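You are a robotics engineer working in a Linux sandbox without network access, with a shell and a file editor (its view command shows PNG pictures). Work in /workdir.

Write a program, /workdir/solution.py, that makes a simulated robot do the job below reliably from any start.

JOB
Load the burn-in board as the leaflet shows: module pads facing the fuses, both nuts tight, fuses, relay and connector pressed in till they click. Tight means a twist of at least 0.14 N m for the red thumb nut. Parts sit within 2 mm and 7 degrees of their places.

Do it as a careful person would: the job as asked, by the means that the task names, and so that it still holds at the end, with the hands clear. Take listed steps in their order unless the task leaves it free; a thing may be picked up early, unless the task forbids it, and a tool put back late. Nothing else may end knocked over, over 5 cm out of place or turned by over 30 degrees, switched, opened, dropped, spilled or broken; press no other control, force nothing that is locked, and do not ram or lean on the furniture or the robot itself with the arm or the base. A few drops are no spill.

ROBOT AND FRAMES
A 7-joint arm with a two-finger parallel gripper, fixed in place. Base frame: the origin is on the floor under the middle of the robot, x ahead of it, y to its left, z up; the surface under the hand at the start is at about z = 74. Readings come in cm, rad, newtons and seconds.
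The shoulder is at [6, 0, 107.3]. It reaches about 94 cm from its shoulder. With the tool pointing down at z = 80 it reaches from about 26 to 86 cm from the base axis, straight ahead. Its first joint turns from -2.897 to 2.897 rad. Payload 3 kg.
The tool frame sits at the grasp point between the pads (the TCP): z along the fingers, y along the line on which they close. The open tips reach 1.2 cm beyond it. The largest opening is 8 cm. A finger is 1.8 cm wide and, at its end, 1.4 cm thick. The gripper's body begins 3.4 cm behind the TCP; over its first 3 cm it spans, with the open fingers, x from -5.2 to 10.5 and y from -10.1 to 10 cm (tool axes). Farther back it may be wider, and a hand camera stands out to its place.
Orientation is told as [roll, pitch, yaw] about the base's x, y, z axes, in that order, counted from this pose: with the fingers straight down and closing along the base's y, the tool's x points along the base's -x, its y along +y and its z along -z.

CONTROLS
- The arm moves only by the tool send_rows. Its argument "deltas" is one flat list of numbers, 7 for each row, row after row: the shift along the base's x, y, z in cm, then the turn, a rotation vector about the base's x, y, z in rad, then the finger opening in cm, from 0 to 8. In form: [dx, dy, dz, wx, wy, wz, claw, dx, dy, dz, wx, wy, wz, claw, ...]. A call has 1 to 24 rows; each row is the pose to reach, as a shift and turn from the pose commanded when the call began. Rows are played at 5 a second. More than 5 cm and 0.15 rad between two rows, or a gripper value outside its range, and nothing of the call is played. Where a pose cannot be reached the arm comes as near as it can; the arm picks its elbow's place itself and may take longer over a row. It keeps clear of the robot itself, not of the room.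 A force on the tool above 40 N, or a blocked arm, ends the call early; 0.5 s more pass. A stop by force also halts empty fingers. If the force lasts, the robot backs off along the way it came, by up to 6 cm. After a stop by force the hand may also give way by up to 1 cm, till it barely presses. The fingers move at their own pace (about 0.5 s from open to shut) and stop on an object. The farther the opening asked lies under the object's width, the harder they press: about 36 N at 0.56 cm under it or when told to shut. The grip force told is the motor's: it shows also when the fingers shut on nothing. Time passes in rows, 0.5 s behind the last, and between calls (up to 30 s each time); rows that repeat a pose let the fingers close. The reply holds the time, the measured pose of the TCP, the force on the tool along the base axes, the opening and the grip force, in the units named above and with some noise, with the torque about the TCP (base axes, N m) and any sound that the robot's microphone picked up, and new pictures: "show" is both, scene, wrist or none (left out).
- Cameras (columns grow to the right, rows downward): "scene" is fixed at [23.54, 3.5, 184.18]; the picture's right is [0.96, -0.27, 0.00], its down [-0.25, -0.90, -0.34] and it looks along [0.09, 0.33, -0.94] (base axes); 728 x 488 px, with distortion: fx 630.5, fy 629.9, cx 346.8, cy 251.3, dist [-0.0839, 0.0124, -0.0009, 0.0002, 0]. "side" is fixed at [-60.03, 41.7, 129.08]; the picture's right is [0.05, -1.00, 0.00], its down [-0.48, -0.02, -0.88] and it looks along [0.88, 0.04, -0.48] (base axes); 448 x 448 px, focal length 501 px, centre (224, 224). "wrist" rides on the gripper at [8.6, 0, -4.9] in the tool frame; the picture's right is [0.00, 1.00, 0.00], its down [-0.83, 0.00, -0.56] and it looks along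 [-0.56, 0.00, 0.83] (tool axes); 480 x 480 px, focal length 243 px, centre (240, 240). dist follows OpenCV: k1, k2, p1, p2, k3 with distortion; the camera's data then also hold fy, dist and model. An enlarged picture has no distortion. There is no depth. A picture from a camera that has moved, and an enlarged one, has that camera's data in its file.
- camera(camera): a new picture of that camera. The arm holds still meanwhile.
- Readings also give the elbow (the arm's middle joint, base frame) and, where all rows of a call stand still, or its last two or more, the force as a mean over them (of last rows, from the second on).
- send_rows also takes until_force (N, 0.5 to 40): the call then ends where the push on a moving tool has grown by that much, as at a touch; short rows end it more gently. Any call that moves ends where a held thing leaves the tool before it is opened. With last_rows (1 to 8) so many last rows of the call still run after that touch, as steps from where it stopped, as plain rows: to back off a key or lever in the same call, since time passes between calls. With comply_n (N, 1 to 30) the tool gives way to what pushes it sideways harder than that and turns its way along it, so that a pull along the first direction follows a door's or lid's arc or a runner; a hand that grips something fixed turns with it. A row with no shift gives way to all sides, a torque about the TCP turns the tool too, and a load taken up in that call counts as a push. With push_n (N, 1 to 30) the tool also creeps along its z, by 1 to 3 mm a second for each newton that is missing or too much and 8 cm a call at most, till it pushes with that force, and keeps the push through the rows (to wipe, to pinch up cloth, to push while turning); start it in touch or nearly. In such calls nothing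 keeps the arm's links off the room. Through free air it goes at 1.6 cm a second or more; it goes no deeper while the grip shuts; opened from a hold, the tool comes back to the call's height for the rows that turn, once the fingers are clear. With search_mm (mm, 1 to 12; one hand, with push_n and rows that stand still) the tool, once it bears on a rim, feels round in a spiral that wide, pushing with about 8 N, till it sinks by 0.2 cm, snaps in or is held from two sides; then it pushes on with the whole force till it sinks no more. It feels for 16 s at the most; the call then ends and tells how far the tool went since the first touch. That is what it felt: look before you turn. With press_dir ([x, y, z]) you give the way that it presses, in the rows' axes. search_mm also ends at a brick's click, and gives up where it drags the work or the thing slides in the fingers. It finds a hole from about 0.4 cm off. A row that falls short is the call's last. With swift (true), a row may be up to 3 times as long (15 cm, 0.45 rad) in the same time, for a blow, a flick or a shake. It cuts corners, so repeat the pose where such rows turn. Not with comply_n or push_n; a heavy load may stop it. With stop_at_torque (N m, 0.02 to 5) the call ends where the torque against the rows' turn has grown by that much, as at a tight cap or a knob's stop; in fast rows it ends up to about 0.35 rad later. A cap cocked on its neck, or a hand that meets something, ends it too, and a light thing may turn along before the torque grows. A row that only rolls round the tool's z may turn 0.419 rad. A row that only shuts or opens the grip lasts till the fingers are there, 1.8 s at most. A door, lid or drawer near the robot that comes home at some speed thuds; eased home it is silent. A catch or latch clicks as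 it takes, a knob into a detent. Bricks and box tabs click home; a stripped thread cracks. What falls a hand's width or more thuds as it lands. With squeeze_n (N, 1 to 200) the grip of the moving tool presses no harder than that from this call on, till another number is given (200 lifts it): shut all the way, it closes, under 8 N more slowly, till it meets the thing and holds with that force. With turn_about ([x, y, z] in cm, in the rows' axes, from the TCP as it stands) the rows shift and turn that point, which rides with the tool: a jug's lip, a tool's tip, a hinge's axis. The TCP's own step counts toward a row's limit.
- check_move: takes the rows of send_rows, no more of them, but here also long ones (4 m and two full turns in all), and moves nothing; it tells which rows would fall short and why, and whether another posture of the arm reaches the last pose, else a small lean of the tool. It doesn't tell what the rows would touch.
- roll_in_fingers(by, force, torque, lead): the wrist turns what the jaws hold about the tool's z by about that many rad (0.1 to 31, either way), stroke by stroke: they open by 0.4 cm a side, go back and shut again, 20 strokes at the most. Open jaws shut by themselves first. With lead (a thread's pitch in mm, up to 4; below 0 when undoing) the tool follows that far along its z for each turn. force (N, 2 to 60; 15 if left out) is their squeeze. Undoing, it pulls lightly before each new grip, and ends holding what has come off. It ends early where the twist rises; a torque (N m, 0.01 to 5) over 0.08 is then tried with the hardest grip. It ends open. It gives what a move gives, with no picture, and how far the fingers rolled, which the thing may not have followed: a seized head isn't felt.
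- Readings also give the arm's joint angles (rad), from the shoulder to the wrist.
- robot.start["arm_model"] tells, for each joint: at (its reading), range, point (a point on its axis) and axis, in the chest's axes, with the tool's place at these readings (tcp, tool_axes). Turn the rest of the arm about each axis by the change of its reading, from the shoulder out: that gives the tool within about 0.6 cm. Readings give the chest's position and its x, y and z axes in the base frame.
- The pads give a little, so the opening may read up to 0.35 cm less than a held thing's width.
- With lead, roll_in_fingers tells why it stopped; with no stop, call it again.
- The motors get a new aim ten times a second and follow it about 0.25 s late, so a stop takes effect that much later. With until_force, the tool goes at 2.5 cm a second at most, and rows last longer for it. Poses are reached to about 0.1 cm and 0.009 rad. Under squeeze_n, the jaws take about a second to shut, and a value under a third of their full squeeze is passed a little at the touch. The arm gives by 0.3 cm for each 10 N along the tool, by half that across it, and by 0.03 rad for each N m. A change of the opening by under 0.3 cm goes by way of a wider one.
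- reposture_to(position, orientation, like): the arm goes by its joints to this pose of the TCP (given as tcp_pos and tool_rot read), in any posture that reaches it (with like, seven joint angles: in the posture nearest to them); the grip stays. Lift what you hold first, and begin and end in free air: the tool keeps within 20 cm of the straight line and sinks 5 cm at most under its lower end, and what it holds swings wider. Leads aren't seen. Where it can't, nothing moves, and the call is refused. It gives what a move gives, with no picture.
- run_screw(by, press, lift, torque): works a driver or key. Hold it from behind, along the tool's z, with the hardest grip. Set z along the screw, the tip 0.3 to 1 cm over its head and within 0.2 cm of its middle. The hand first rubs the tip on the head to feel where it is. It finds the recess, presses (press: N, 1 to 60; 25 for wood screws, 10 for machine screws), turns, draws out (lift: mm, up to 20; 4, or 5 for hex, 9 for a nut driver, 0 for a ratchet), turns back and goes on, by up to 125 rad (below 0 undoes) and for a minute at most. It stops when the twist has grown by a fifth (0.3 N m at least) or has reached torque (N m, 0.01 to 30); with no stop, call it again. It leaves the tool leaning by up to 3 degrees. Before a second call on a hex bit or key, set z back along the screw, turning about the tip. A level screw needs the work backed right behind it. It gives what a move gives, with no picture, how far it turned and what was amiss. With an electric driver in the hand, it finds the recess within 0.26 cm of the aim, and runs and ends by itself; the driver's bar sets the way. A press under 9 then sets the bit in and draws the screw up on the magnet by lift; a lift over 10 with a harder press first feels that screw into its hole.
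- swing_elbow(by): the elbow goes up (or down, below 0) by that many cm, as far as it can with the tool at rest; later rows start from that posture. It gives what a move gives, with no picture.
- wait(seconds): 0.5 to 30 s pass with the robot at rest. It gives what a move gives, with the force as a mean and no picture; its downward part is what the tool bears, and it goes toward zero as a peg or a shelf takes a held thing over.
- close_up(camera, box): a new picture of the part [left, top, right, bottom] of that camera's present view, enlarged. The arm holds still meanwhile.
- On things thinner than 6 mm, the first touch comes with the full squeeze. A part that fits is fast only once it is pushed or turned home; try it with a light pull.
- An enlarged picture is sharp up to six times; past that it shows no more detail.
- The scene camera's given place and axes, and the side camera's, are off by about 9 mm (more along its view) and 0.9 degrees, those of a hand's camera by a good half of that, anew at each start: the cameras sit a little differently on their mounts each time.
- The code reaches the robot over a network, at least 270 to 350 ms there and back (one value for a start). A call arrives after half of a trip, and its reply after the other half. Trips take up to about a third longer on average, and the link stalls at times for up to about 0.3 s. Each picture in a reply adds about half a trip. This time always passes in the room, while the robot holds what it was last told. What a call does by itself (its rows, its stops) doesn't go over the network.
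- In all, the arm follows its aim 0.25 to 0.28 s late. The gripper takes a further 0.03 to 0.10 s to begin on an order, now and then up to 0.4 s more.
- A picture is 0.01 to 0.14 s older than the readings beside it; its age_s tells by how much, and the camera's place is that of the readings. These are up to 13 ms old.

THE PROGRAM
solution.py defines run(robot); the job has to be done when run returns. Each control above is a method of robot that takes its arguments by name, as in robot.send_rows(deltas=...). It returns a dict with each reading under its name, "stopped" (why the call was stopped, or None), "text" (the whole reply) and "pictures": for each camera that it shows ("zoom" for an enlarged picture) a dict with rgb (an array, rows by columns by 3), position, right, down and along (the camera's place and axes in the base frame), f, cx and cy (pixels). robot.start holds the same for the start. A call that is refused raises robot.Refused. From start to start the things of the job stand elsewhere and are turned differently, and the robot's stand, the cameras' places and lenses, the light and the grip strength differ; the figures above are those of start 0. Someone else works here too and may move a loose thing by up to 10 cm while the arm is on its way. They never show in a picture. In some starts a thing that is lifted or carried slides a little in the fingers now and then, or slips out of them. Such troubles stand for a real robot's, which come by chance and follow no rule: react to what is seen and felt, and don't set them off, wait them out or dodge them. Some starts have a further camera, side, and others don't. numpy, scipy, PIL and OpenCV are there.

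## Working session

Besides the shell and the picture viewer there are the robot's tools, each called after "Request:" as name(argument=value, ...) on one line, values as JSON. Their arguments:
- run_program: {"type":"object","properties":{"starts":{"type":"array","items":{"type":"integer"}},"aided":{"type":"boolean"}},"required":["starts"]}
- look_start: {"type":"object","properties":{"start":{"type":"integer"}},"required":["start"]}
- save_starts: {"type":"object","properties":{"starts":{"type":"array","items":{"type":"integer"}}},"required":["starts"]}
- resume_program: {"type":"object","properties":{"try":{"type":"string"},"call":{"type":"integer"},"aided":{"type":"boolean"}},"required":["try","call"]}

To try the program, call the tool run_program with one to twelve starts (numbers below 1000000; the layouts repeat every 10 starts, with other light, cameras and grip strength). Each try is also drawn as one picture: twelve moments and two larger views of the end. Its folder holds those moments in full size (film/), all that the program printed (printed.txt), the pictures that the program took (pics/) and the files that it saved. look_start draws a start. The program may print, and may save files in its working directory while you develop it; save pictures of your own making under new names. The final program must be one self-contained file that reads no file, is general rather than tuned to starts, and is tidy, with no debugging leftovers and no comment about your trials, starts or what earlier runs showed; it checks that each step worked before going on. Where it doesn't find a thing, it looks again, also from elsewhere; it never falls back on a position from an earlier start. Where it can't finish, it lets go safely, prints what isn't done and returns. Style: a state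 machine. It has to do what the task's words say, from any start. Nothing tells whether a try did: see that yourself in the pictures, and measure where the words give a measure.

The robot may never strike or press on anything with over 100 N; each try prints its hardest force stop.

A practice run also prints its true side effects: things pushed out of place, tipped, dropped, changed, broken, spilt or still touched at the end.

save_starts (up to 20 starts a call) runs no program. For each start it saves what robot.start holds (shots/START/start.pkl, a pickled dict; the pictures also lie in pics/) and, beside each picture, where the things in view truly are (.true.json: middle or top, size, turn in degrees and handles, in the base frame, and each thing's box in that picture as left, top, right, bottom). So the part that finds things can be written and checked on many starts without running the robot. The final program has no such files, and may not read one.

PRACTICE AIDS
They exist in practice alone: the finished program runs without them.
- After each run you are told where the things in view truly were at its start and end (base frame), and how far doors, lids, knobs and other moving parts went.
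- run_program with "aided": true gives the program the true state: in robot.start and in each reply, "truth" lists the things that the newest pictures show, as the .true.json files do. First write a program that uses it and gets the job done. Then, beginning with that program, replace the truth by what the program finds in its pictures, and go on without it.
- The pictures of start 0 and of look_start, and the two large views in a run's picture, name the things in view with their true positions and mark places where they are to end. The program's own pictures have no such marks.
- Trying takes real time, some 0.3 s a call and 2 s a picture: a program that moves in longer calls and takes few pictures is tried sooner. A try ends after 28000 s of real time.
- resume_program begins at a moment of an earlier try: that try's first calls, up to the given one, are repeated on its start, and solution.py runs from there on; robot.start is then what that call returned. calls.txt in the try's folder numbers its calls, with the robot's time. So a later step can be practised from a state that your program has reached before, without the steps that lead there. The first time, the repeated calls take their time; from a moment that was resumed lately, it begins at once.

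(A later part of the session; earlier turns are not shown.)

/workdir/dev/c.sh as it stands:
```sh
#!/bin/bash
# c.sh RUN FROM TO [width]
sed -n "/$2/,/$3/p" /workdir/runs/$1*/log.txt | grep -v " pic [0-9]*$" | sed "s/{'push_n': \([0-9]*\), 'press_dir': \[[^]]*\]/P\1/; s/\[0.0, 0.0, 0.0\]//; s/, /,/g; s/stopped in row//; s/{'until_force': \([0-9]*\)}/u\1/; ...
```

View /workdir/runs/036_start78/film.png

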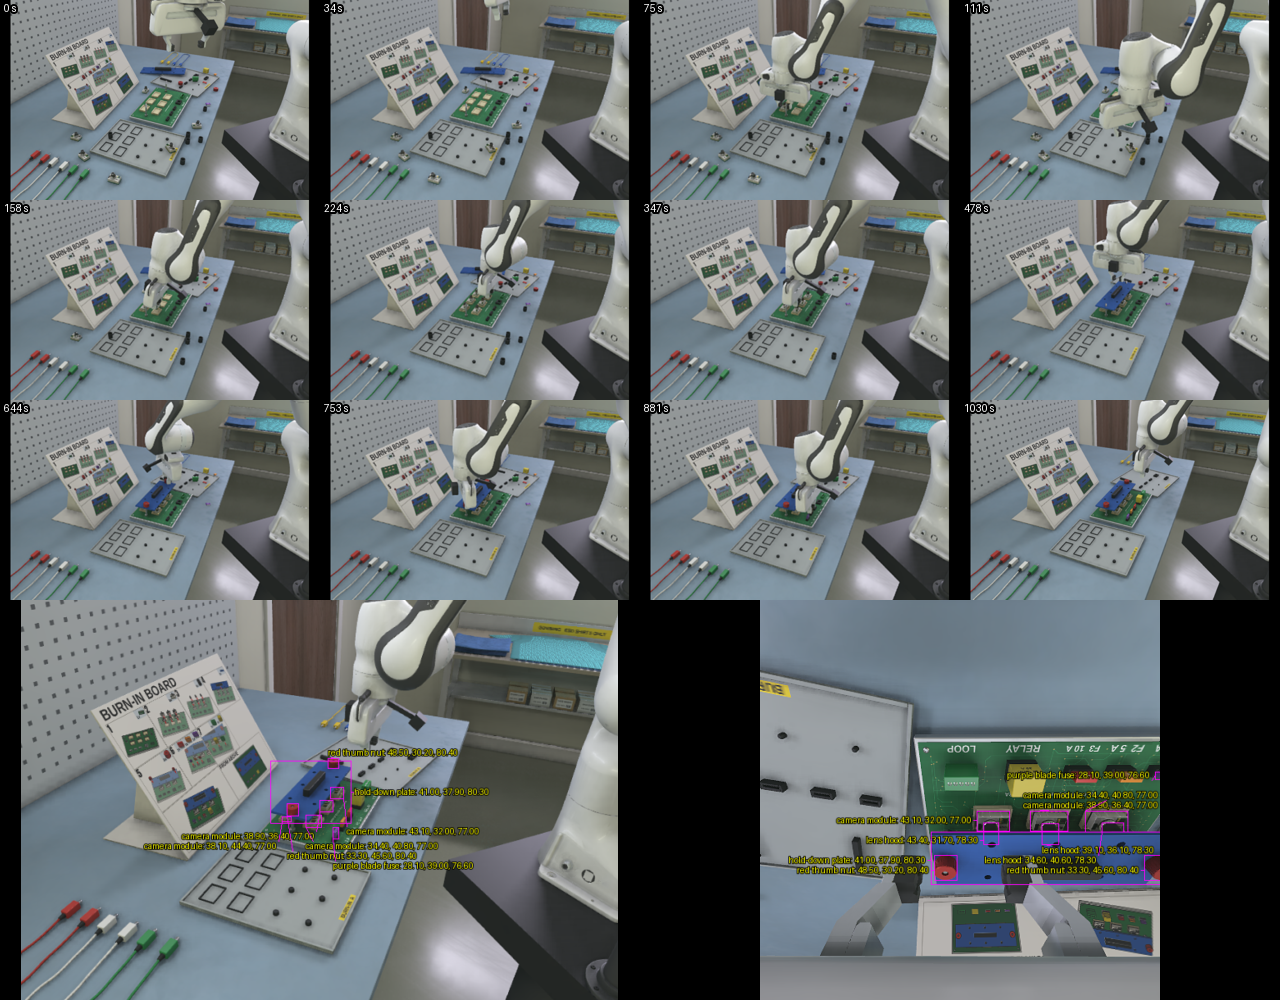

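```bash
cd /workdir; dev/c.sh 036 "== insert.*nut 2" "== inspect.*purple" 150 | head -120; dev/c.sh 036 "== inspect.*hood 2" "== pick" 150 | head -40
```

```text
== insert @370 nut 2 w554
 371 t588 r3 [0.02,-0.1,-1.17] u5 -> err [0.02,0.02,1.47] F [0.2,-0.8,-0.4] w 2.06 
 372 t590 r9 [0.0,0.0,-1.67] u5 -> err [0.02,0.03,1.19] F [0.7,0.6,0.3] w 2.06 4: TOUCH 
 373 t592 r5 P9} -> err [-0.02,-0.02,1.03] F [-0.5,-3.2,7.9] w 2.06 
 374 t609 r5 P9,'search_mm': 4} -> err [-0.01,-0.37,0.54] F [0.3,-0.4,7.4] w 2.06 {'the tool went since the first touch': [-0.19,-0.27,-0.04]}
== start_nut @374 nut 2 w611
 375 t611 r1 -> [10.79,2.48,6.17] F [0.1,-0.1,0.1] w 2.96 
 376 t612 r1 [0.02,-0.04,0.19] -> [10.48,2.17,6.01] F [0.1,0.7,0.0] w 2.96 
 > gap 0.493 0.875
== choose @377 nut 2 w616
== reach_nut @377 running nut 2 down w616
 378 t614 r2 [0.03,0.07,2.46] -> [10.54,2.5,8.4] F [1.0,0.7,-0.2] w 2.96 Tz 0.0 q7 -0.452 
 > gap 0.48 0.8682634730538922
 380 t615 r1 [0.09,0.08,-0.89] -> [10.66,2.59,7.56] F [0.7,0.3,0.3] w 2.96 Tz 0.01 q7 -0.468 
 381 t616 r1 [0.09,0.15,0.17] -> [10.72,2.66,7.77] F [-0.1,-0.3,-0.5] w 2.96 Tz 0.0 q7 -0.468 
 382 t617 r1 [0.06,0.1,0.02] -> [10.78,2.88,7.73] F [0.2,0.4,0.6] w 2.96 Tz 0.0 q7 -0.469 
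 383 t618 r1 [0.01,-0.06,0.05] -> [10.73,2.76,7.83] F [0.1,-1.0,0.9] w 2.96 Tz -0.03 q7 -0.466 
 384 t619 r1 [0.05,0.03,-0.02] -> [10.83,2.78,7.81] F [-0.9,1.5,0.4] w 2.96 Tz 0.01 q7 -0.468 
 385 t621 r3 [0.0,0.0,-1.21] u4 -> [10.8,2.74,6.59] F [0.3,0.9,0.4] w 2.96 Tz 0.02 q7 -0.489 
 386 t622 r2 [0.0,0.0,-0.34] u3 -> [10.8,2.81,6.24] F [-1.3,0.7,-0.8] w 2.96 Tz 0.03 q7 -0.492 
== run_down @386 running nut 2 down w622
 387 t625 r9 yaw 2.9 -> [10.8,2.8,6.21] F [0.2,-0.2,0.0] w 2.96 Tz 0.03 q7 -3.081 
 388 t629 r15 [0.0,0.0,0.01] yaw -5.0 {'stop_at_torque': 0.12} -> [10.68,2.83,6.16] F [-0.8,-2.4,-0.1] w 2.11 Tz -0.01 q7 1.372 Q [1.6,0.6,-0.9,2.3,0.
 389 t632 r13 yaw 4.8 -> [10.85,2.78,6.25] F [-0.2,-0.5,-0.6] w 3.04 Tz -0.03 q7 -2.841 
 390 t636 r15 [-0.04,0.01,-0.08] yaw -5.0 {'stop_at_torque': 0.12} -> [10.74,2.77,6.16] F [-3.0,-0.9,0.0] w 2.05 Tz -0.01 q7 1.607 Q [1.6,0.6,-0.9,2.3
 391 t640 r14 yaw 5.0 -> [10.78,2.81,6.14] F [1.0,-0.1,-0.3] w 2.98 Tz -0.01 q7 -2.829 
 392 t644 r15 [0.01,-0.01,-0.06] yaw -5.0 {'stop_at_torque': 0.12} -> [10.74,2.78,6.05] F [-3.0,-1.6,-0.3] w 2.08 Tz -0.02 q7 1.621 Q [1.6,0.7,-0.9,2.
 393 t648 r14 yaw 5.0 -> [10.74,2.81,6.12] F [-0.8,-0.1,0.7] w 2.98 Tz -0.03 q7 -2.82 
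 394 t652 r15 [0.04,-0.01,-0.1] yaw -5.0 {'stop_at_torque': 0.12} -> [10.76,2.75,5.95] F [-2.6,-1.4,-0.1] w 2.06 Tz -0.03 q7 1.618 Q [1.6,0.7,-0.9,2.2
 395 t656 r14 yaw 5.0 -> [10.85,2.77,6.03] F [0.2,-0.4,0.2] w 2.99 Tz 0.02 q7 -2.815 
 396 t660 r15 [-0.04,0.02,-0.09] yaw -5.0 {'stop_at_torque': 0.12} -> [10.73,2.77,5.84] F [-1.7,-1.3,-0.8] w 2.08 Tz 0.02 q7 1.632 Q [1.6,0.7,-0.9,2.2
 397 t664 r14 yaw 5.0 -> [10.78,2.89,5.95] F [0.5,-0.8,-1.0] w 3.0 Tz -0.02 q7 -2.817 
 398 t668 r15 [0.02,-0.06,-0.09] yaw -5.0 {'stop_at_torque': 0.12} -> [10.75,2.72,5.81] F [-2.0,-1.1,0.4] w 2.09 Tz -0.03 q7 1.621 Q [1.6,0.7,-0.9,2.3
 399 t670 r7 yaw 2.4 -> [10.81,2.77,5.84] F [0.4,0.3,0.9] w 2.98 Tz -0.02 q7 -0.52 
 > gap 0.036 0.8011695906432749
== tighten @400 running nut 2 down w713
 401 t673 r6 yaw 1.8 -> [10.75,2.81,5.82] F [0.6,0.6,0.4] w 2.98 Tz -0.01 q7 -2.093 
 402 t679 r24 [0.03,-0.01,0.01] yaw -1.5 {'stop_at_torque': 0.1} -> [10.76,2.63,5.8] F [-1.2,-4.3,1.6] w 2.05 Tz 0.01 q7 -0.777 
 403 t681 r6 yaw 1.8 -> [10.76,2.75,5.81] F [0.2,-0.5,0.7] w 2.94 Tz 0.01 q7 -2.363 
 404 t687 r24 [0.03,0.03,-0.0] yaw -1.5 {'stop_at_torque': 0.1} -> [10.83,2.62,5.78] F [-1.3,-7.7,-0.3] w 2.13 Tz 0.06 q7 -1.028 
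 405 t690 r6 yaw 1.8 -> [10.84,2.77,5.84] F [0.1,0.1,-0.1] w 2.99 Tz 0.01 q7 -2.588 
 406 t696 r24 [-0.03,0.02,-0.04] yaw -1.5 {'stop_at_torque': 0.1} -> [10.84,2.64,5.78] F [1.7,-5.7,1.6] w 2.03 Tz -0.01 q7 -1.274 
 407 t698 r6 yaw 1.8 -> [10.79,2.79,5.81] F [0.3,0.3,0.8] w 2.99 Tz 0.01 q7 -2.838 
 408 t706 r24 [0.01,0.01,-0.04] yaw -1.5 {'stop_at_torque': 0.1} -> [10.87,2.66,5.78] F [2.6,-4.6,1.4] w 2.1 Tz 0.09 q7 -1.536 
 409 t708 r6 yaw 1.8 -> [10.79,2.78,5.78] F [-1.1,1.1,0.0] w 3.0 Tz 0.0 q7 -3.115 
 410 t711 r24 [0.01,0.02,-0.03] yaw -1.5 {'stop_at_torque': 0.1} -> [10.8,2.8,5.73] F [0.2,0.5,0.2] w 2.03 Tz -0.06 q7 -3.0 5: the torque grew by the 
 411 t712 r1 -> [10.81,2.8,5.73] F [0.1,-0.8,0.0] w 2.03 Tz 0.07 q7 -2.986 
 412 t713 r1 -> [10.81,2.8,5.73] F [-0.6,-0.7,0.5] w 2.03 Tz 0.09 q7 -2.965 
 413 t714 r1 -> [10.82,2.8,5.73] F [0.1,0.7,-0.5] w 2.03 Tz 0.04 q7 -2.943 
 414 t715 r1 -> [10.82,2.8,5.73] F [-0.1,0.1,0.1] w 2.03 Tz 0.08 q7 -2.92 
 415 t716 r1 -> [10.83,2.8,5.73] F [0.2,1.1,-0.1] w 2.03 Tz 0.04 q7 -2.897 
 416 t717 r1 -> [10.83,2.8,5.73] F [-0.3,0.6,-0.3] w 2.04 Tz 0.04 q7 -2.875 
 417 t718 r1 -> [10.83,2.8,5.73] F [-0.0,0.1,0.2] w 2.04 Tz 0.06 q7 -2.85 
 418 t719 r1 -> [10.83,2.8,5.73] F [0.3,0.0,-1.0] w 2.04 Tz 0.07 q7 -2.824 
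 419 t720 r1 -> [10.83,2.79,5.73] F [-0.6,-0.6,0.0] w 2.04 Tz 0.14 q7 -2.803 
 420 t723 r8 yaw -2.7 -> [10.84,2.8,5.77] F [-0.5,0.8,0.2] w 2.98 Tz -0.03 q7 -0.454 
 > gap -0.048 0.8226950354609929
== leave_nut @421 running nut 2 down w934
 422 t724 r3 [0.0,0.0,3.5] -> [10.73,2.74,9.19] F [-0.0,0.6,0.8] w 2.98 
== choose @422 running nut 2 down w935
== reach_nut @422 tightening nut 1 w935
 423 t727 r8 [-21.6,-0.02,-0.92] -> [-10.83,2.72,8.35] F [-0.2,1.1,-0.2] w 2.98 Tz -0.03 q7 0.038 
 > gap -0.011 0.958041958041958
 425 t729 r2 [0.04,0.07,-1.01] -> [-10.77,2.89,7.33] F [0.9,-0.6,0.2] w 2.98 Tz 0.0 q7 0.005 
 426 t730 r1 [-0.02,-0.06,-0.02] -> [-10.83,2.71,7.34] F [0.1,0.1,0.1] w 2.98 Tz 0.03 q7 0.009 
 427 t731 r1 [0.02,0.06,-0.02] -> [-10.89,2.83,7.25] F [0.0,-0.4,-0.2] w 2.98 Tz 0.0 q7 0.007 
 428 t732 r1 [0.06,-0.02,0.04] -> [-10.76,2.73,7.35] F [0.3,0.8,0.4] w 2.98 Tz -0.02 q7 0.007 
 429 t733 r3 [0.0,0.0,-1.24] u4 -> [-10.76,2.8,6.02] F [-0.4,-0.2,0.1] w 2.98 Tz -0.02 q7 -0.01 
 430 t734 r2 [0.0,0.0,-0.26] u3 -> [-10.76,2.79,5.78] F [-0.9,0.1,0.0] w 2.98 Tz -0.03 q7 -0.012 
== run_down @430 tightening nut 1 w943
== tighten @430 tightening nut 1 w943
 431 t737 r6 yaw 1.8 -> [-10.69,2.83,5.83] F [-0.1,0.6,0.1] w 2.98 Tz 0.0 q7 -1.588 
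 432 t742 r24 [-0.08,-0.02,-0.03] yaw -1.5 {'stop_at_torque': 0.22} -> [-10.83,2.6,5.76] F [-0.0,-7.3,1.4] w 2.08 Tz 0.09 q7 -0.283 
 433 t745 r6 yaw 1.8 -> [-10.86,2.75,5.75] F [-0.1,-0.4,0.2] w 2.98 Tz 0.02 q7 -1.843 
 434 t753 r24 [0.04,0.03,0.01] yaw -1.5 {'stop_at_torque': 0.22} -> [-10.86,2.72,5.74] F [-0.5,-5.0,0.7] w 2.07 Tz 0.14 q7 -0.524 
 435 t756 r6 yaw 1.8 -> [-10.82,2.85,5.84] F [-0.5,-0.1,0.3] w 2.98 Tz -0.01 q7 -2.094 
 436 t759 r24 [0.01,-0.04,-0.07] yaw -1.5 {'stop_at_torque': 0.22} -> [-10.8,2.75,5.68] F [-0.7,-0.9,-0.2] w 2.05 Tz -0.13 q7 -1.777 8: the torque gre
 437 t760 r1 -> [-10.79,2.74,5.68] F [1.0,0.3,-0.2] w 2.05 Tz 0.22 q7 -1.763 
 438 t763 r6 yaw -2.0 -> [-10.79,2.71,5.72] F [0.2,0.4,0.1] w 2.96 Tz -0.03 q7 0.037 
 > gap -0.03 0.831081081081081
== leave_nut @439 tightening nut 1 w1016
 440 t765 r3 [0.0,0.0,3.5] -> [-10.74,2.76,9.24] F [-0.0,1.3,0.3] w 2.96 
== choose @440 tightening nut 1 w1017
== reach_nut @440 tightening nut 2 w1017
 441 t767 r8 [21.56,0.03,-0.91] -> [10.75,2.78,8.19] F [1.1,0.2,0.3] w 2.96 Tz 0.0 q7 -0.384 
 > gap -0.1 0.875
 443 t769 r2 [0.02,0.01,-1.03] -> [10.83,2.83,7.22] F [0.2,-0.2,0.0] w 2.96 Tz 0.04 q7 -0.415 
 444 t770 r3 [0.0,0.0,-1.2] u4 -> [10.8,2.81,6.06] F [-0.2,0.2,-0.9] w 2.96 Tz -0.01 q7 -0.431 
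 445 t772 r2 [0.0,0.0,-0.39] u3 -> [10.81,2.84,5.69] F [0.3,0.0,-0.8] w 2.96 Tz 0.01 q7 -0.436 
== run_down @445 tightening nut 2 w1022
== tighten @445 tightening nut 2 w1022
 446 t774 r6 yaw 1.8 -> [10.86,2.85,5.66] F [0.6,0.6,0.4] w 2.96 Tz -0.02 q7 -2.018 
 447 t776 r24 [-0.04,-0.03,0.02] yaw -1.5 {'stop_at_torque': 0.22} -> [10.8,2.78,5.64] F [-0.2,-0.4,0.1] w 2.07 Tz -0.1 q7 -1.918 5: the torque grew b
 448 t777 r1 -> [10.79,2.75,5.64] F [-0.4,-0.1,0.4] w 2.06 Tz 0.28 q7 -1.904 
 449 t779 r6 yaw -1.7 -> [10.78,2.8,5.68] F [0.1,-0.2,0.9] w 2.96 Tz -0.01 q7 -0.426 
 > gap -0.043 0.8266666666666667
== leave_nut @450 tightening nut 2 w1035
 451 t781 r3 [0.0,0.0,3.5] -> [10.82,2.72,9.14] F [0.1,1.3,0.2] w 2.96 
== choose @451 tightening nut 2 w1036
== inspect @451 purple fuse w1036
== inspect @171 hood 2 w245
 172 t263 r5 [-10.11,-14.39,1.21] yaw -0.3 -> [-16.33,-9.11,10.05] F [0.3,0.6,-0.6] w 8.0 
 174 t265 r3 [-1.82,-6.74,-4.98] -> [-18.05,-15.86,5.05] F [0.3,-0.1,0.0] w 8.0 
 SETBACK the part is not where it was seen
 part [-18.16,-15.81,-0.53] tilt 0.0 share 0.44 
 move carry cost 0.37 lean [0,0] area 0.82 tool [-18.32,-16.39,-0.02] [-0.1,4.8,3.39]
 > hood 2: the part is not where it was seen
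== recover @175 hood 2 w251
 176 t268 r1 {'squeeze_n': 200} -> [-18.05,-15.84,5.08] F [-0.3,-0.0,-0.1] w 8.0 
 177 t269 r1 -> [-18.05,-15.84,5.08] F [-0.0,0.2,0.2] w 8.0 
 178 t271 r6 [0.0,0.0,4.0] u10 -> [-18.19,-15.81,9.18] F [0.2,-0.4,-0.2] w 8.0 
== look_nearby @178 hood 2 w255
 179 t273 r7 [-0.03,0.02,17.47] yaw 0.8 -> [-18.2,-15.86,26.62] F [-0.3,-0.1,-0.4] w 8.0 
== choose @181 hood 2 w257
== inspect @181 hood 2 w257
 182 t276 r5 [-2.41,1.17,-16.46] yaw 0.2 -> [-20.5,-14.65,10.05] F [-0.3,-0.0,0.4] w 8.0 
 184 t278 r3 [4.93,-4.95,-4.98] -> [-15.71,-19.5,5.2] F [-1.1,-0.0,0.2] w 8.0 
 part [-15.63,-19.62,-0.53] tilt 0.0 share 0.95 0.00 0.002
 move carry cost 0.01 lean [0,0] area 0.82 tool [-15.63,-19.62,-0.02] [-0.1,5.4,3.39]
== pick @185 hood 2 w261
```

```bash
cd /workdir; grep -n "== inspect.*hood\|^   part.*-1[0-9]\.[0-9]*, -0.5" runs/036_start78/log.txt | head -30; grep -n "^   17[35] pic" runs/036_start78/log.txt; cat dev/t44.py
```

```text
217:== inspect @150 hood 1 w210
222:   part [-27.82, -17.04, -0.53] tilt 0.0 share 0.88 0.06 0.019
248:== inspect @171 hood 2 w245
254:   part [-18.16, -15.81, -0.53] tilt 0.0 share 0.44 
266:== inspect @181 hood 2 w257
271:   part [-15.63, -19.62, -0.53] tilt 0.0 share 0.95 0.00 0.002
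294:== inspect @199 hood 3 w277
299:   part [4.27, -16.77, -0.53] tilt 0.0 share 0.95 0.06 0.005
323:== inspect @218 hood 4 w297
328:   part [-14.79, -14.98, -0.53] tilt 0.0 share 0.82 0.03 0.013
351:== inspect @236 hood 5 w321
384:   part [-40.0, -16.91, -0.58] tilt 0.2 share 0.75 0.05 0.022 board 0.92 [ 0.02 -0.01]
386:== inspect @263 hood 5 w351
391:   part [-40.01, -16.9, -0.53] tilt 0.0 share 0.95 0.04 0.004
415:== inspect @282 hood 6 w373
420:   part [-24.25, -19.56, -0.53] tilt 0.0 share 0.95 0.02 0.004
250:   173 pic 50
252:   175 pic 51
from st import *
run=sys.argv[1]; lo,hi=int(sys.argv[2]),int(sys.argv[3]); ims=[]
for e,j,v in pics(run):
    if lo<=e[1]<=hi:
        im=np.clip(v.rgb,0,255).astype('u1').copy(); im=cv2.resize(im,(400,400)); cv2.putText(im,f"{e[1]} {e[3]}",(4,16),0,.55,(255,255,0),1); ims.append(im)
n=int(sys.argv[4]) if sys.argv[4:] else 4
ims+=[ims[0]*0]*(-len(ims)%n)
cv2.imwrite('/workdir/pics/a.png',np.vstack([np.hstack(ims[i:i+n]) for i in range(0,len(ims),n)])[...,::-1])
```

```bash
cd /workdir/dev; python3 t44.py 036 172 186 3
```

```text
(no output)
```

View /workdir/pics/a.png

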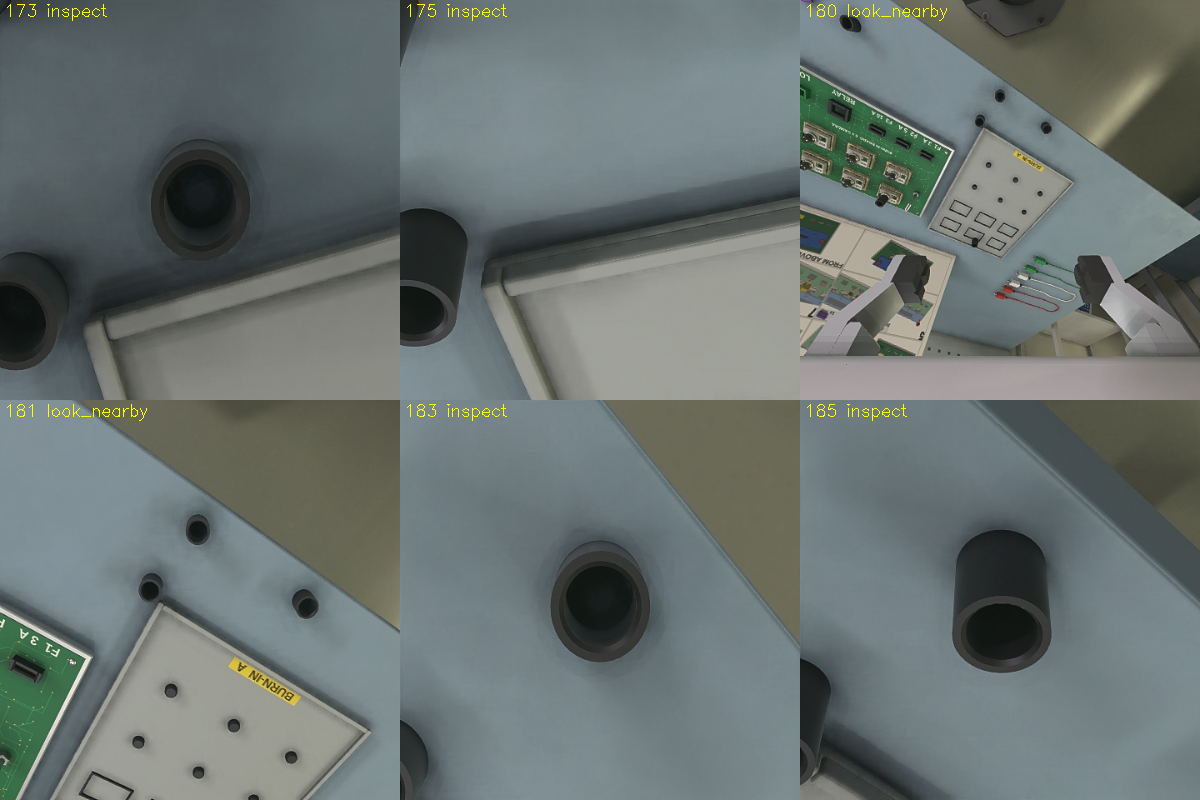

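```bash
cd /workdir; cat src/10_geometry.py src/30_vision.py
```

```text
"""Load the burn-in board: modules, hoods, plate, nuts, fuses, relay and connector.

Lengths are in cm, angles in rad, forces in N.  The hand camera is calibrated on the board and
the fingers; every part is then found by fitting a small solid model to close-ups, checked in the
hand, set in by feel and checked in its place.  The job runs as a state machine (class Job).
"""
from collections import namedtuple
from contextlib import suppress
from functools import lru_cache

import cv2
import numpy as np
from scipy.optimize import least_squares
from scipy.spatial.transform import Rotation

# ------------------------------------------------------------------------------------ geometry

EX, EY, EZ = np.eye(3)
DEG = np.pi / 180


def turn(vector):
    """The rotation matrix of a rotation vector."""
    return cv2.Rodrigues(np.asarray(vector, float))[0]


def turn_vector(rot):
    return Rotation.from_matrix(rot).as_rotvec()


def unit(vector):
    return vector / np.maximum(np.linalg.norm(vector, axis=-1, keepdims=True), 1e-9)


def angle_between(a, b):
    return float(np.arccos(np.clip(unit(a) @ unit(b), -1, 1)))


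def align(a, b):
    """The smallest rotation that takes direction a to direction b."""
    return turn(unit(np.cross(a, b)) * angle_between(a, b))


def heading(vector):
    return float(np.arctan2(vector[1], vector[0]))


def tilt(rot):
    """How far a frame's z leans from straight up."""
    return angle_between(rot[:, 2], EZ)


def ramp(value, zero, one):
    return np.clip((value - zero) / (one - zero), 0, 1)


class Pose:
    """A rigid transform; `pose @ x` takes another pose, a point or rows of points."""

    def __init__(self, pos=(0, 0, 0), rot=None):
        self.pos = np.array(pos, float)
        self.rot = np.eye(3) if rot is None else np.array(rot, float)

    def __matmul__(self, other):
        if isinstance(other, Pose):
            return Pose(self.pos + self.rot @ other.pos, self.rot @ other.rot)
        return np.asarray(other, float) @ self.rot.T + self.pos

    @property
    def inv(self):
        return Pose(-self.pos @ self.rot, self.rot.T)

    def shifted(self, shift):
        return Pose(self.pos + shift, self.rot)

    def raised(self, height):
        return self.shifted(EZ * height)

    def nudged(self, step):
        """Shifted by step[:3] and turned about its own origin by step[3:], in the outer axes."""
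        return Pose(self.pos + step[:3], turn(step[3:6]) @ self.rot)

    def swung(self, rot, point):
        """Turned by rot about a point."""
        return Pose(point + rot @ (self.pos - point), rot @ self.rot)

    def step_to(self, other):
        return np.r_[other.pos - self.pos, turn_vector(other.rot @ self.rot.T)]


def flat_pose(x, y, z, yaw=0.0):
    return Pose((x, y, z), turn(EZ * yaw))


Piece = namedtuple("Piece", "colour x y half_x half_y low high round")


def box(colour, x, y, size_x, size_y, low, high):
    return Piece(colour, x, y, size_x / 2, size_y / 2, low, high, False)


def rod(colour, x, y, diameter, low, high):
    return Piece(colour, x, y, diameter / 2, diameter / 2, low, high, True)


class Shape:
    """A rigid thing made of upright boxes and rods, each of one colour."""

    SIDES = 32

    def __init__(self, *pieces):
        self.pieces = pieces
        self.colours = sorted({piece.colour for piece in pieces} - {""})
        self.round = all(piece.round and piece.x == piece.y == 0 for piece in pieces)
        self.corners, self.planes, edges, faces = [], [], [], []
        for piece in pieces:
            ring = self._ring(piece)
            low = np.c_[ring, np.full(len(ring), piece.low)]
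            high = np.c_[ring, np.full(len(ring), piece.high)]
            next_low, next_high = np.roll(low, -1, 0), np.roll(high, -1, 0)
            side = unit(np.cross(next_low - low, EZ))
            up = np.tile(EZ, (len(ring), 1))
            edges += [np.stack(ends, 1) for ends in ((low, next_low), (high, next_high), (low, high))]
            faces += [np.stack(pair, 1) for pair in ((side, -up), (side, up), (side, np.roll(side, 1, 0)))]
            self.corners.append(np.r_[low, high])
            self.planes.append((np.r_[side, [EZ, -EZ]], np.r_[(side * low).sum(1), piece.high, -piece.low]))
        self.edges, self.faces = np.concatenate(edges), np.concatenate(faces)
        self.points = np.concatenate(self.corners)
        self.splits = np.cumsum([len(corners) for corners in self.corners])[:-1]
        self.middle = (self.points.min(0) + self.points.max(0)) / 2
        self.radius = np.linalg.norm(self.points - self.middle, axis=1).max()
        self.centres = np.array([corners.mean(0) for corners in self.corners])
        self.radii = np.array([np.linalg.norm(corners[0] - corners.mean(0)) for corners in self.corners])

    def _ring(self, piece):
        if piece.round:
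            around = np.arange(self.SIDES) * 2 * np.pi / self.SIDES
            ring = np.c_[np.cos(around), np.sin(around)]
        else:
            ring = np.array([(1, -1), (1, 1), (-1, 1), (-1, -1)])
        return ring * (piece.half_x, piece.half_y) + (piece.x, piece.y)

    def contour(self, eye, spacing):
        """Evenly spaced (edge, fraction) samples of the pieces' outlines as seen from eye."""
        facing = np.einsum("efk,ek->ef", self.faces, eye - self.edges[:, 0]) > 0
        edges = np.flatnonzero(facing[:, 0] != facing[:, 1])
        lengths = np.linalg.norm(self.edges[edges, 1] - self.edges[edges, 0], axis=1)
        ends = np.cumsum(lengths)
        along = np.arange(spacing / 2, ends[-1], spacing)
        which = np.searchsorted(ends, along)
        return edges[which], 1 - (ends[which] - along) / lengths[which]

    def on_edges(self, edges, fractions):
        start, end = self.edges[edges, 0], self.edges[edges, 1]
        return start + (end - start) * fractions[:, None]

    def entry(self, index, origins, rays):
        """How far along each ray a piece begins; infinite where the ray misses it."""
        normals, offsets = self.planes[index]
        slope = rays @ normals.T
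        slope[np.abs(slope) < 1e-9] = 1e-9
        crossing = (offsets - origins @ normals.T) / slope
        enter = np.where(slope < 0, crossing, 0).max(-1)
        return np.where(enter < np.where(slope > 0, crossing, np.inf).min(-1), enter, np.inf)

    def cast(self, eye, rays):
        """For each ray the distance to the first piece that it meets, and that piece's colour."""
        nearest = np.full(len(rays), np.inf)
        colours = np.full(len(rays), "", object)
        offsets = self.centres - eye
        passing = (offsets ** 2).sum(1) - np.maximum(rays @ offsets.T, 0).max(0, initial=0) ** 2
        for index in np.flatnonzero(passing < self.radii ** 2):
            enter = self.entry(index, eye, rays)
            first = enter < nearest
            nearest[first], colours[first] = enter[first], self.pieces[index].colour
        return nearest, colours

    def surface(self, spacing):
        """Points all over the pieces' surfaces."""
        found = []
        for piece, centre in zip(self.pieces, self.centres):
            half = np.array([piece.half_x, piece.half_y, (piece.high - piece.low) / 2])
            steps = [np.linspace(-1, 1, int(np.ceil(2 * size / spacing)) + 1) for size in half]
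            grid = np.stack(np.meshgrid(*steps), -1).reshape(-1, 3)
            grid = grid[np.abs(grid).max(1) == 1]
            if piece.round:
                grid[:, :2] = unit(grid[:, :2]) * np.abs(grid[:, :2]).max(1, keepdims=True)
            found.append(centre + grid * half)
        return np.concatenate(found)

    def distance(self, points):
        """How far the points, in the shape's own frame, lie outside it (below 0 inside)."""
        nearest = np.full(len(points), np.inf)
        for piece in self.pieces:
            dx, dy = np.abs(points[:, 0] - piece.x), np.abs(points[:, 1] - piece.y)
            dz = np.maximum(piece.low - points[:, 2], points[:, 2] - piece.high)
            if piece.round:
                gaps = np.c_[np.hypot(dx, dy) - piece.half_x, dz]
            else:
                gaps = np.c_[dx - piece.half_x, dy - piece.half_y, dz]
            outside = np.linalg.norm(np.maximum(gaps, 0), axis=1)
            nearest = np.minimum(nearest, outside + np.minimum(gaps.max(1), 0))
        return nearest


# -------------------------------------------------------------------------------------- vision

# Hue, its half width (both in degrees) and the least saturation of each paint.
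PAINTS = {"red": (2, 15, 0.4), "orange": (27, 12, 0.4), "yellow": (50, 13, 0.42), "green": (132, 32, 0.26),
          "blue": (219, 18, 0.38), "purple": (278, 28, 0.26)}
ALIKE = {"black": ("dark", "dark green"), "dark": ("black", "dark green"), "dark green": ("green", "black", "dark"),
         "white": ("metal",), "metal": ("white",)}


class Colours:
    """Tells how well pixels match a named colour, from 0 to 1."""

    def __init__(self, rgb):
        red, green, blue = np.moveaxis(np.asarray(rgb, np.float32), -1, 0)
        self.value = np.maximum(np.maximum(red, green), blue)
        self.warmth = red - (green + blue) / 2
        self.chroma, self.hue = cv2.cartToPolar(self.warmth, (green - blue) * np.float32(0.866), angleInDegrees=True)
        self.saturation = self.chroma / (self.value + 10)

    def like(self, colour):
        if colour in PAINTS:
            hue, width, least = PAINTS[colour]
            off = np.abs(np.abs(self.hue - (hue + 180) % 360) - 180)
            return ramp(off, width + 3, width - 3) * ramp(self.saturation, least - 0.07, least + 0.07)
        if colour == "black":
            return ramp(self.value, 112, 48) * ramp(self.chroma, 30, 18)
        if colour == "dark":
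            return ramp(self.value, 125, 70) * ramp(self.chroma, 30, 18)
        if colour == "dark green":
            return np.maximum(self.like("green"), ramp(self.value, 85, 55) * ramp(self.chroma, 30, 18))
        if colour in ("white", "metal"):
            return ramp(self.value, 70, 200) * ramp(self.saturation, 0.3, 0.2) * ramp(self.warmth, -14, -2)
        if colour == "cream":
            return ramp(self.value, 70, 130) * ramp(self.warmth, -5, 12)
        return np.zeros(self.value.shape, np.float32)


class View:
    """A picture and the camera that took it; `mount` corrects the place that was told."""

    def __init__(self, picture, mount=None, gain=1.0):
        axes = np.array([picture["right"], picture["down"], picture["along"]]).T
        self.told = Pose(picture["position"], Rotation.from_matrix(axes).as_matrix())
        self.pose = self.told @ (mount or Pose())
        self.focal = np.array([picture["f"], picture.get("fy", picture["f"])])
        self.centre = np.array([picture["cx"], picture["cy"]]) - 0.5
        self.bend = np.array(picture.get("dist", (0, 0)))[:2]
        self.rgb = (picture["rgb"] * gain).astype(np.float32)
        self.size = np.array(self.rgb.shape[1::-1])
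        self.wide = self.focal[0] < 0.6 * self.size[0]
        self.tool, self.blockers = None, []

    def project(self, points, pose=None):
        local = (pose or self.pose).inv @ points
        flat = local[..., :2] / np.maximum(local[..., 2:], 1e-3)
        if self.bend.any():
            square = np.minimum((flat ** 2).sum(-1, keepdims=True), 1.0)
            flat = flat * (1 + self.bend[0] * square + self.bend[1] * square ** 2)
        return flat * self.focal + self.centre

    def rays(self, pixels):
        flat = (np.atleast_2d(pixels) - self.centre) / self.focal
        return unit(np.c_[flat, np.ones(len(flat))] @ self.pose.rot.T)

    def at_height(self, pixel, z):
        ray = self.rays(pixel)[0]
        return self.pose.pos + ray * (z - self.pose.pos[2]) / min(ray[2], -1e-3)

    def scale(self, point):
        """Pixels per cm at a point."""
        return self.focal[0] / max((self.pose.inv @ point)[2], 1.0)

    def shows(self, pixels, margin=0):
        return ((pixels >= margin) & (pixels <= self.size - 1 - margin)).all(-1)

    def sample(self, pixels):
        return cv2.remap(self.rgb, pixels.astype(np.float32), None, cv2.INTER_LINEAR,
                         borderMode=cv2.BORDER_REPLICATE)

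    def cast(self, things, pixels):
        """The distance and colour of what each pixel should show of the (shape, pose) things."""
        rays = self.rays(pixels)
        nearest, colours = np.full(len(rays), np.inf), np.full(len(rays), "", object)
        for shape, pose in things:
            distance, colour = shape.cast(pose.inv @ self.pose.pos, rays @ pose.rot)
            first = distance < nearest
            nearest[first], colours[first] = distance[first], colour[first]
        return nearest, colours


Outline = namedtuple("Outline", "edges fractions points normals offsets weights expected")


def find_outline(view, shape, pose, reach, others=()):
    """Pair points on the shape's visible outline with the colour edges within reach (cm) of them."""
    scale = view.scale(pose @ shape.middle)
    spacing = max(4 / scale, shape.radius / 40)
    edges, fractions = shape.contour(pose.inv @ view.pose.pos, spacing)
    points = shape.on_edges(edges, fractions)
    pixels = view.project(pose @ points)
    seen = view.shows(pixels, 6)
    edges, fractions, points, pixels = edges[seen], fractions[seen], points[seen], pixels[seen]
    tangents = unit(view.project(pose @ shape.on_edges(edges, fractions + 0.01)) - pixels)
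    normals = np.c_[-tangents[:, 1], tangents[:, 0]]

    distance = np.linalg.norm(pose @ points - view.pose.pos, axis=1)
    blockers = [*others, *view.blockers]
    things = [(shape, pose), *blockers]
    near_a, side_a = view.cast(things, pixels - 1.5 * normals)
    near_b, side_b = view.cast(things, pixels + 1.5 * normals)
    seen = (side_a != side_b) & (np.maximum(near_a, near_b) > distance - 0.15)
    for side in (-4, 0, 4):
        seen &= view.cast(blockers, pixels + side * normals)[0] > distance - 0.05
    edges, fractions, points, pixels, normals, side_a, side_b = (
        values[seen] for values in (edges, fractions, points, pixels, normals, side_a, side_b))
    if not seen.any():
        return Outline(edges, fractions, points, normals, np.zeros(0), np.zeros(0), 0)

    span, depth = int(np.ceil(max(reach * scale, 2))), 3
    steps = np.arange(-span - depth, span + depth + 1)
    profile = view.sample(pixels[:, None] + steps[:, None] * normals[:, None])
    colours = Colours(profile)
    match = np.zeros(profile.shape[:2], np.float32)
    for colour in {*side_a, *side_b}:
        sign = (side_a == colour).astype(np.float32) - (side_b == colour)
        match += sign[:, None] * colours.like(colour)
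    drop = cv2.filter2D(match, -1, np.float32([[1] * depth + [0] + [-1] * depth]) / depth)
    slope = np.linalg.norm(np.gradient(profile, axis=1), axis=2)
    shiny = (side_a == "metal") | (side_b == "metal")
    drop[shiny] = np.maximum(drop[shiny], np.minimum(slope[shiny] / 40, 0.5))
    merit = np.minimum(drop, 1) * np.minimum(slope / 25, 1) ** 0.5 * (1 - 0.3 * (steps / (span + depth)) ** 2)
    best = merit[:, depth:-depth].argmax(1) + depth
    rows = np.arange(len(best))
    window = best[:, None] + np.arange(-2, 3)
    mass = slope[rows[:, None], window] ** 2 + 1e-6
    shift = (mass * steps[window]).sum(1) / mass.sum(1)
    offsets = (pixels * normals).sum(1) + shift
    weights = ramp(merit[rows, best], 0.08, 0.4)
    return Outline(edges, fractions, points, normals, offsets, weights, len(points))


def misfit(view, outline, pose, camera=None):
    """The signed distances, in cm at the thing, between a posed outline and its edges."""
    pixels = view.project(pose @ outline.points, camera)
    return ((pixels * outline.normals).sum(1) - outline.offsets) / view.scale(pose.pos)


def solve(residuals, weights, softness, home, springs):
    """A few robust Gauss-Newton steps on unknowns that start at zero and are drawn to `home` by springs."""
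    x = np.zeros(len(home))
    for _ in range(3):
        now = residuals(x)
        slopes = np.array([residuals(x + step) - now for step in np.eye(len(x)) * 1e-4]).T / 1e-4
        weighted = slopes.T * (weights / (1 + (now / softness) ** 2))
        x = x - np.linalg.solve(weighted @ slopes + np.diag(springs + 1e-2), weighted @ now + springs * (x - home))
    return x


FREE = np.eye(6)
LEVEL = FREE[[0, 1, 2, 5]]
SLIDING = FREE[[0, 1, 5]]
ROCKING = FREE[[0, 1, 3, 4, 5]]
OUTLINE_ERROR = 0.008  # how well a whole outline is placed, in the mean


def fit(views, shape, pose, freedom=FREE, reaches=(0.3, 0.2, 0.12, 0.07, 0.05), others=(), spread=np.inf):
    """Refine a pose along the given freedoms; also gives the share of the outline that agrees.

    `spread` tells how far off the pose is likely to be along each; it settles what the views leave open.
    """
    share, home = 0.0, np.zeros(len(freedom))
    springs = (OUTLINE_ERROR / (home + spread)) ** 2
    for reach in reaches:
        outlines = [find_outline(view, shape, pose, reach, others) for view in views]
        weights = np.concatenate([outline.weights for outline in outlines])
        if weights.sum() < 8:
            return pose, 0.0

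        spin = np.r_[0, 0, 0, pose.rot[:, 2]] * shape.round
        moves = freedom - np.outer(freedom @ spin, spin)

        def residuals(x, start=pose, moves=moves, outlines=outlines):
            moved = start.nudged(x @ moves)
            return np.concatenate([misfit(view, line, moved) for view, line in zip(views, outlines)])

        x = solve(residuals, weights, reach / 3, home, springs * weights.sum())
        slack = max(0.035, 1.2 / min(view.scale(pose.pos) for view in views))
        share = float(np.mean((np.abs(residuals(x)) < slack) & (weights > 0.2)))
        pose, home = pose.nudged(x @ moves), home - x
    return pose, share


def fit_from_many(views, shape, starts, others):
    """The best free (pose, share) from some starts; while that is poor, the better fits are jolted and tried again."""
    def refined(start):
        return fit(views, shape, start, FREE, (0.6, 0.4, 0.25, 0.15, 0.1), others)

    def share(result):
        return result[1]

    fits = sorted(map(refined, starts), key=share, reverse=True)
    for number, jolt in enumerate(np.random.default_rng(0).normal(size=(24, 6))):
        if fits[0][1] > 0.65:
            break
        rank = number % min(3, len(fits))
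        pose = fits[rank][0]
        pose = pose.swung(turn(jolt[3:] * 0.4 / shape.radius), pose @ shape.middle).shifted(jolt[:3] * 0.25)
        fits[rank] = max(fits[rank], refined(pose), key=share)
        fits.sort(key=share, reverse=True)
    return fits[0]


class Plan:
    """A picture redrawn as seen from above on a level plane, `half` cm to each side of a point.

    The colours that the `known` things account for are left out of its maps; without `labels`,
    those of the trays' labels are kept, since a part may stand on one.
    """

    def __init__(self, view, middle, half, density, known=(), labels=True):
        self.eye, self.middle, self.density = view.pose.pos, np.asarray(middle, float), density
        self.radius = int(half * density)
        steps = np.arange(-self.radius, self.radius + 1) / density
        self.points = self.middle + np.stack([*np.meshgrid(steps, steps), np.zeros((len(steps),) * 2)], -1)
        pixels = view.project(self.points)
        self.seen = view.shows(pixels)
        self.colours = Colours(view.sample(pixels))
        self.taken = [(None if shape is LEAFLET else piece.colour, hull) for shape, pose in known
                      if np.linalg.norm((pose @ shape.middle - self.middle)[:2]) < 1.5 * half + shape.radius + 4
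                      for piece, hull in zip(shape.pieces, self.hulls(shape, pose, self.radius))
                      if labels or piece is not LABEL]
        self.taken += [(None, hull) for thing in view.blockers for hull in self.hulls(*thing, self.radius)]

    def map(self, colour):
        taken = np.zeros(self.seen.shape, np.uint8)
        for own, hull in self.taken:
            if own in (None, colour, *ALIKE.get(colour, ())):
                cv2.fillConvexPoly(taken, hull, 1, shift=3)
        taken = cv2.dilate(taken, np.ones((2 * round(0.12 * self.density) + 1,) * 2, np.uint8))
        return self.colours.like(colour) * (self.seen & (taken == 0))

    def hulls(self, shape, pose, radius):
        """The outlines of a thing's pieces, in eighths of a cell, where the middle is at `radius`."""
        rays = pose @ shape.points - self.eye
        flat = self.eye + rays * (self.middle[2] - self.eye[2]) / np.minimum(rays[:, 2:], -1e-2)
        cells = np.round(((flat - self.middle)[:, :2] * self.density + radius) * 8).astype(np.int32)
        return [cv2.convexHull(corners) for corners in np.split(cells, shape.splits)]

    def paint(self, shape, pose, radius):
        """The colour numbers (from 1) that a thing shows within `radius` cells of the middle."""
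        labels = np.zeros((2 * radius + 1,) * 2, np.uint8)
        from_below = (pose.inv @ self.eye)[2] < shape.middle[2]
        hulls = list(zip(shape.pieces, self.hulls(shape, pose, radius)))
        for piece, hull in sorted(hulls, key=lambda item: item[0].low, reverse=bool(from_below)):
            cv2.fillConvexPoly(labels, hull, shape.colours.index(piece.colour) + 1 if piece.colour else 0, shift=3)
        return labels


def search(view, shape, guesses, slack, known=()):
    """Slide each guessed pose by up to `slack` cm till its colours match; (score, pose), best first."""
    middle = guesses[0] @ shape.middle
    density = float(np.clip(24 / shape.radius, 3, 14))
    slant = np.linalg.norm(middle - view.pose.pos) / (view.pose.pos[2] - middle[2])
    radius = int((shape.radius * np.clip(slant, 1, 2) * 1.1 + 0.4) * density)
    plan = Plan(view, middle, radius / density + slack, density, known, labels=False)
    size, shifts = cv2.getOptimalDFTSize(2 * plan.radius + 1), 2 * (plan.radius - radius) + 1

    def spectrum(image):
        return cv2.dft(cv2.copyMakeBorder(image.astype(np.float32), 0, size - len(image), 0, size - len(image), 0))

    maps = [spectrum(plan.map(colour)) for colour in shape.colours]
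    margin = np.ones((2 * max(2, round(0.22 * density)) + 1,) * 2, np.uint8)
    found = []
    for guess in guesses:
        labels = plan.paint(shape, guess, radius)
        total, weights = np.zeros((size, size), np.float32), 1e-6
        for number, seen in enumerate(maps, 1):
            inside = (labels == number).astype(np.uint8)
            count = cv2.countNonZero(inside)
            if count >= 8:
                around = cv2.dilate(inside, margin) - inside
                template = (inside / count - around / max(cv2.countNonZero(around), 1)) * count ** 0.5
                total += cv2.mulSpectrums(seen, spectrum(template), 0, conjB=True)
                weights += count ** 0.5
        scores = cv2.idft(total, flags=cv2.DFT_REAL_OUTPUT | cv2.DFT_SCALE)[:shifts, :shifts] / weights
        _, score, _, cell = cv2.minMaxLoc(scores)
        found.append((score, guess.shifted(np.r_[(np.array(cell) + radius - plan.radius) / density, 0])))
    return sorted(found, key=lambda item: -item[0])


Patch = namedtuple("Patch", "middle area size yaw")


def blobs(plan, colour):
    """The patches of a colour, largest first."""
    mask = (cv2.GaussianBlur(plan.map(colour), None, 0.15 * plan.density) > 0.4).astype(np.uint8)
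    thin = 2 * round(0.2 * plan.density) + 1
    mask = cv2.morphologyEx(mask, cv2.MORPH_OPEN, cv2.getStructuringElement(cv2.MORPH_ELLIPSE, (thin, thin)))
    patches = []
    for contour in cv2.findContours(mask, cv2.RETR_EXTERNAL, cv2.CHAIN_APPROX_SIMPLE)[0]:
        middle, size, angle = cv2.minAreaRect(contour)
        patches.append(Patch(plan.middle + np.r_[(np.array(middle) - plan.radius) / plan.density, 0],
                             cv2.contourArea(contour) / plan.density ** 2, np.array(size) / plan.density, angle * DEG))
    return sorted(patches, key=lambda patch: -patch.area)


def spot_board(view):
    """The best (score, pose) for the board in a wide picture."""
    below = np.r_[np.clip(view.at_height(view.centre, TABLE_GUESS)[:2], -60, 60), TABLE_GUESS + BOARD_HEIGHT]
    best = (0.0, None)
    for patch in [patch for patch in blobs(Plan(view, below, 90, 3), "green") if 60 < patch.area < 700][:2]:
        guesses = [flat_pose(*patch.middle, yaw) for yaw in np.arange(0, 360, 5) * DEG]
        best = max(best, search(view, BOARD, guesses, 6)[0], key=lambda item: item[0])
    return best


def calibrate(views, board):
    """The hand camera's mounting error and the board's pose, from several views of the board."""
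    outlines, used = [], []
    for view in views:
        guesses = [board.nudged(np.r_[0, 0, 0, 0, 0, yaw]) for yaw in np.arange(-4, 5, 2) * DEG]
        pose, _ = fit([view], BOARD, search(view, BOARD, guesses, 2.5)[0][1], LEVEL, (0.6, 0.4, 0.25))
        pose, share = fit([view], BOARD, pose, FREE, (0.25, 0.15, 0.1))
        if share > 0.5:
            outlines.append(find_outline(view, BOARD, pose, 0.1))
            used.append(view)
    if len(used) < len(views) - 1:
        return None

    def residuals(x):
        pose = board.nudged(x[6:] @ LEVEL)
        misfits = [misfit(view, line, pose, view.told @ Pose().nudged(x[:6])) * line.weights
                   for view, line in zip(used, outlines)]
        return np.concatenate([*misfits, [0.5 * (pose.pos[2] - BOARD_HEIGHT - TABLE_GUESS)]])

    result = least_squares(residuals, np.zeros(10), loss="soft_l1", f_scale=0.03)
    if np.median(np.abs(result.fun)) > 0.04:
        return None
    return Pose().nudged(result.x[:6]), board.nudged(result.x[6:] @ LEVEL)
```

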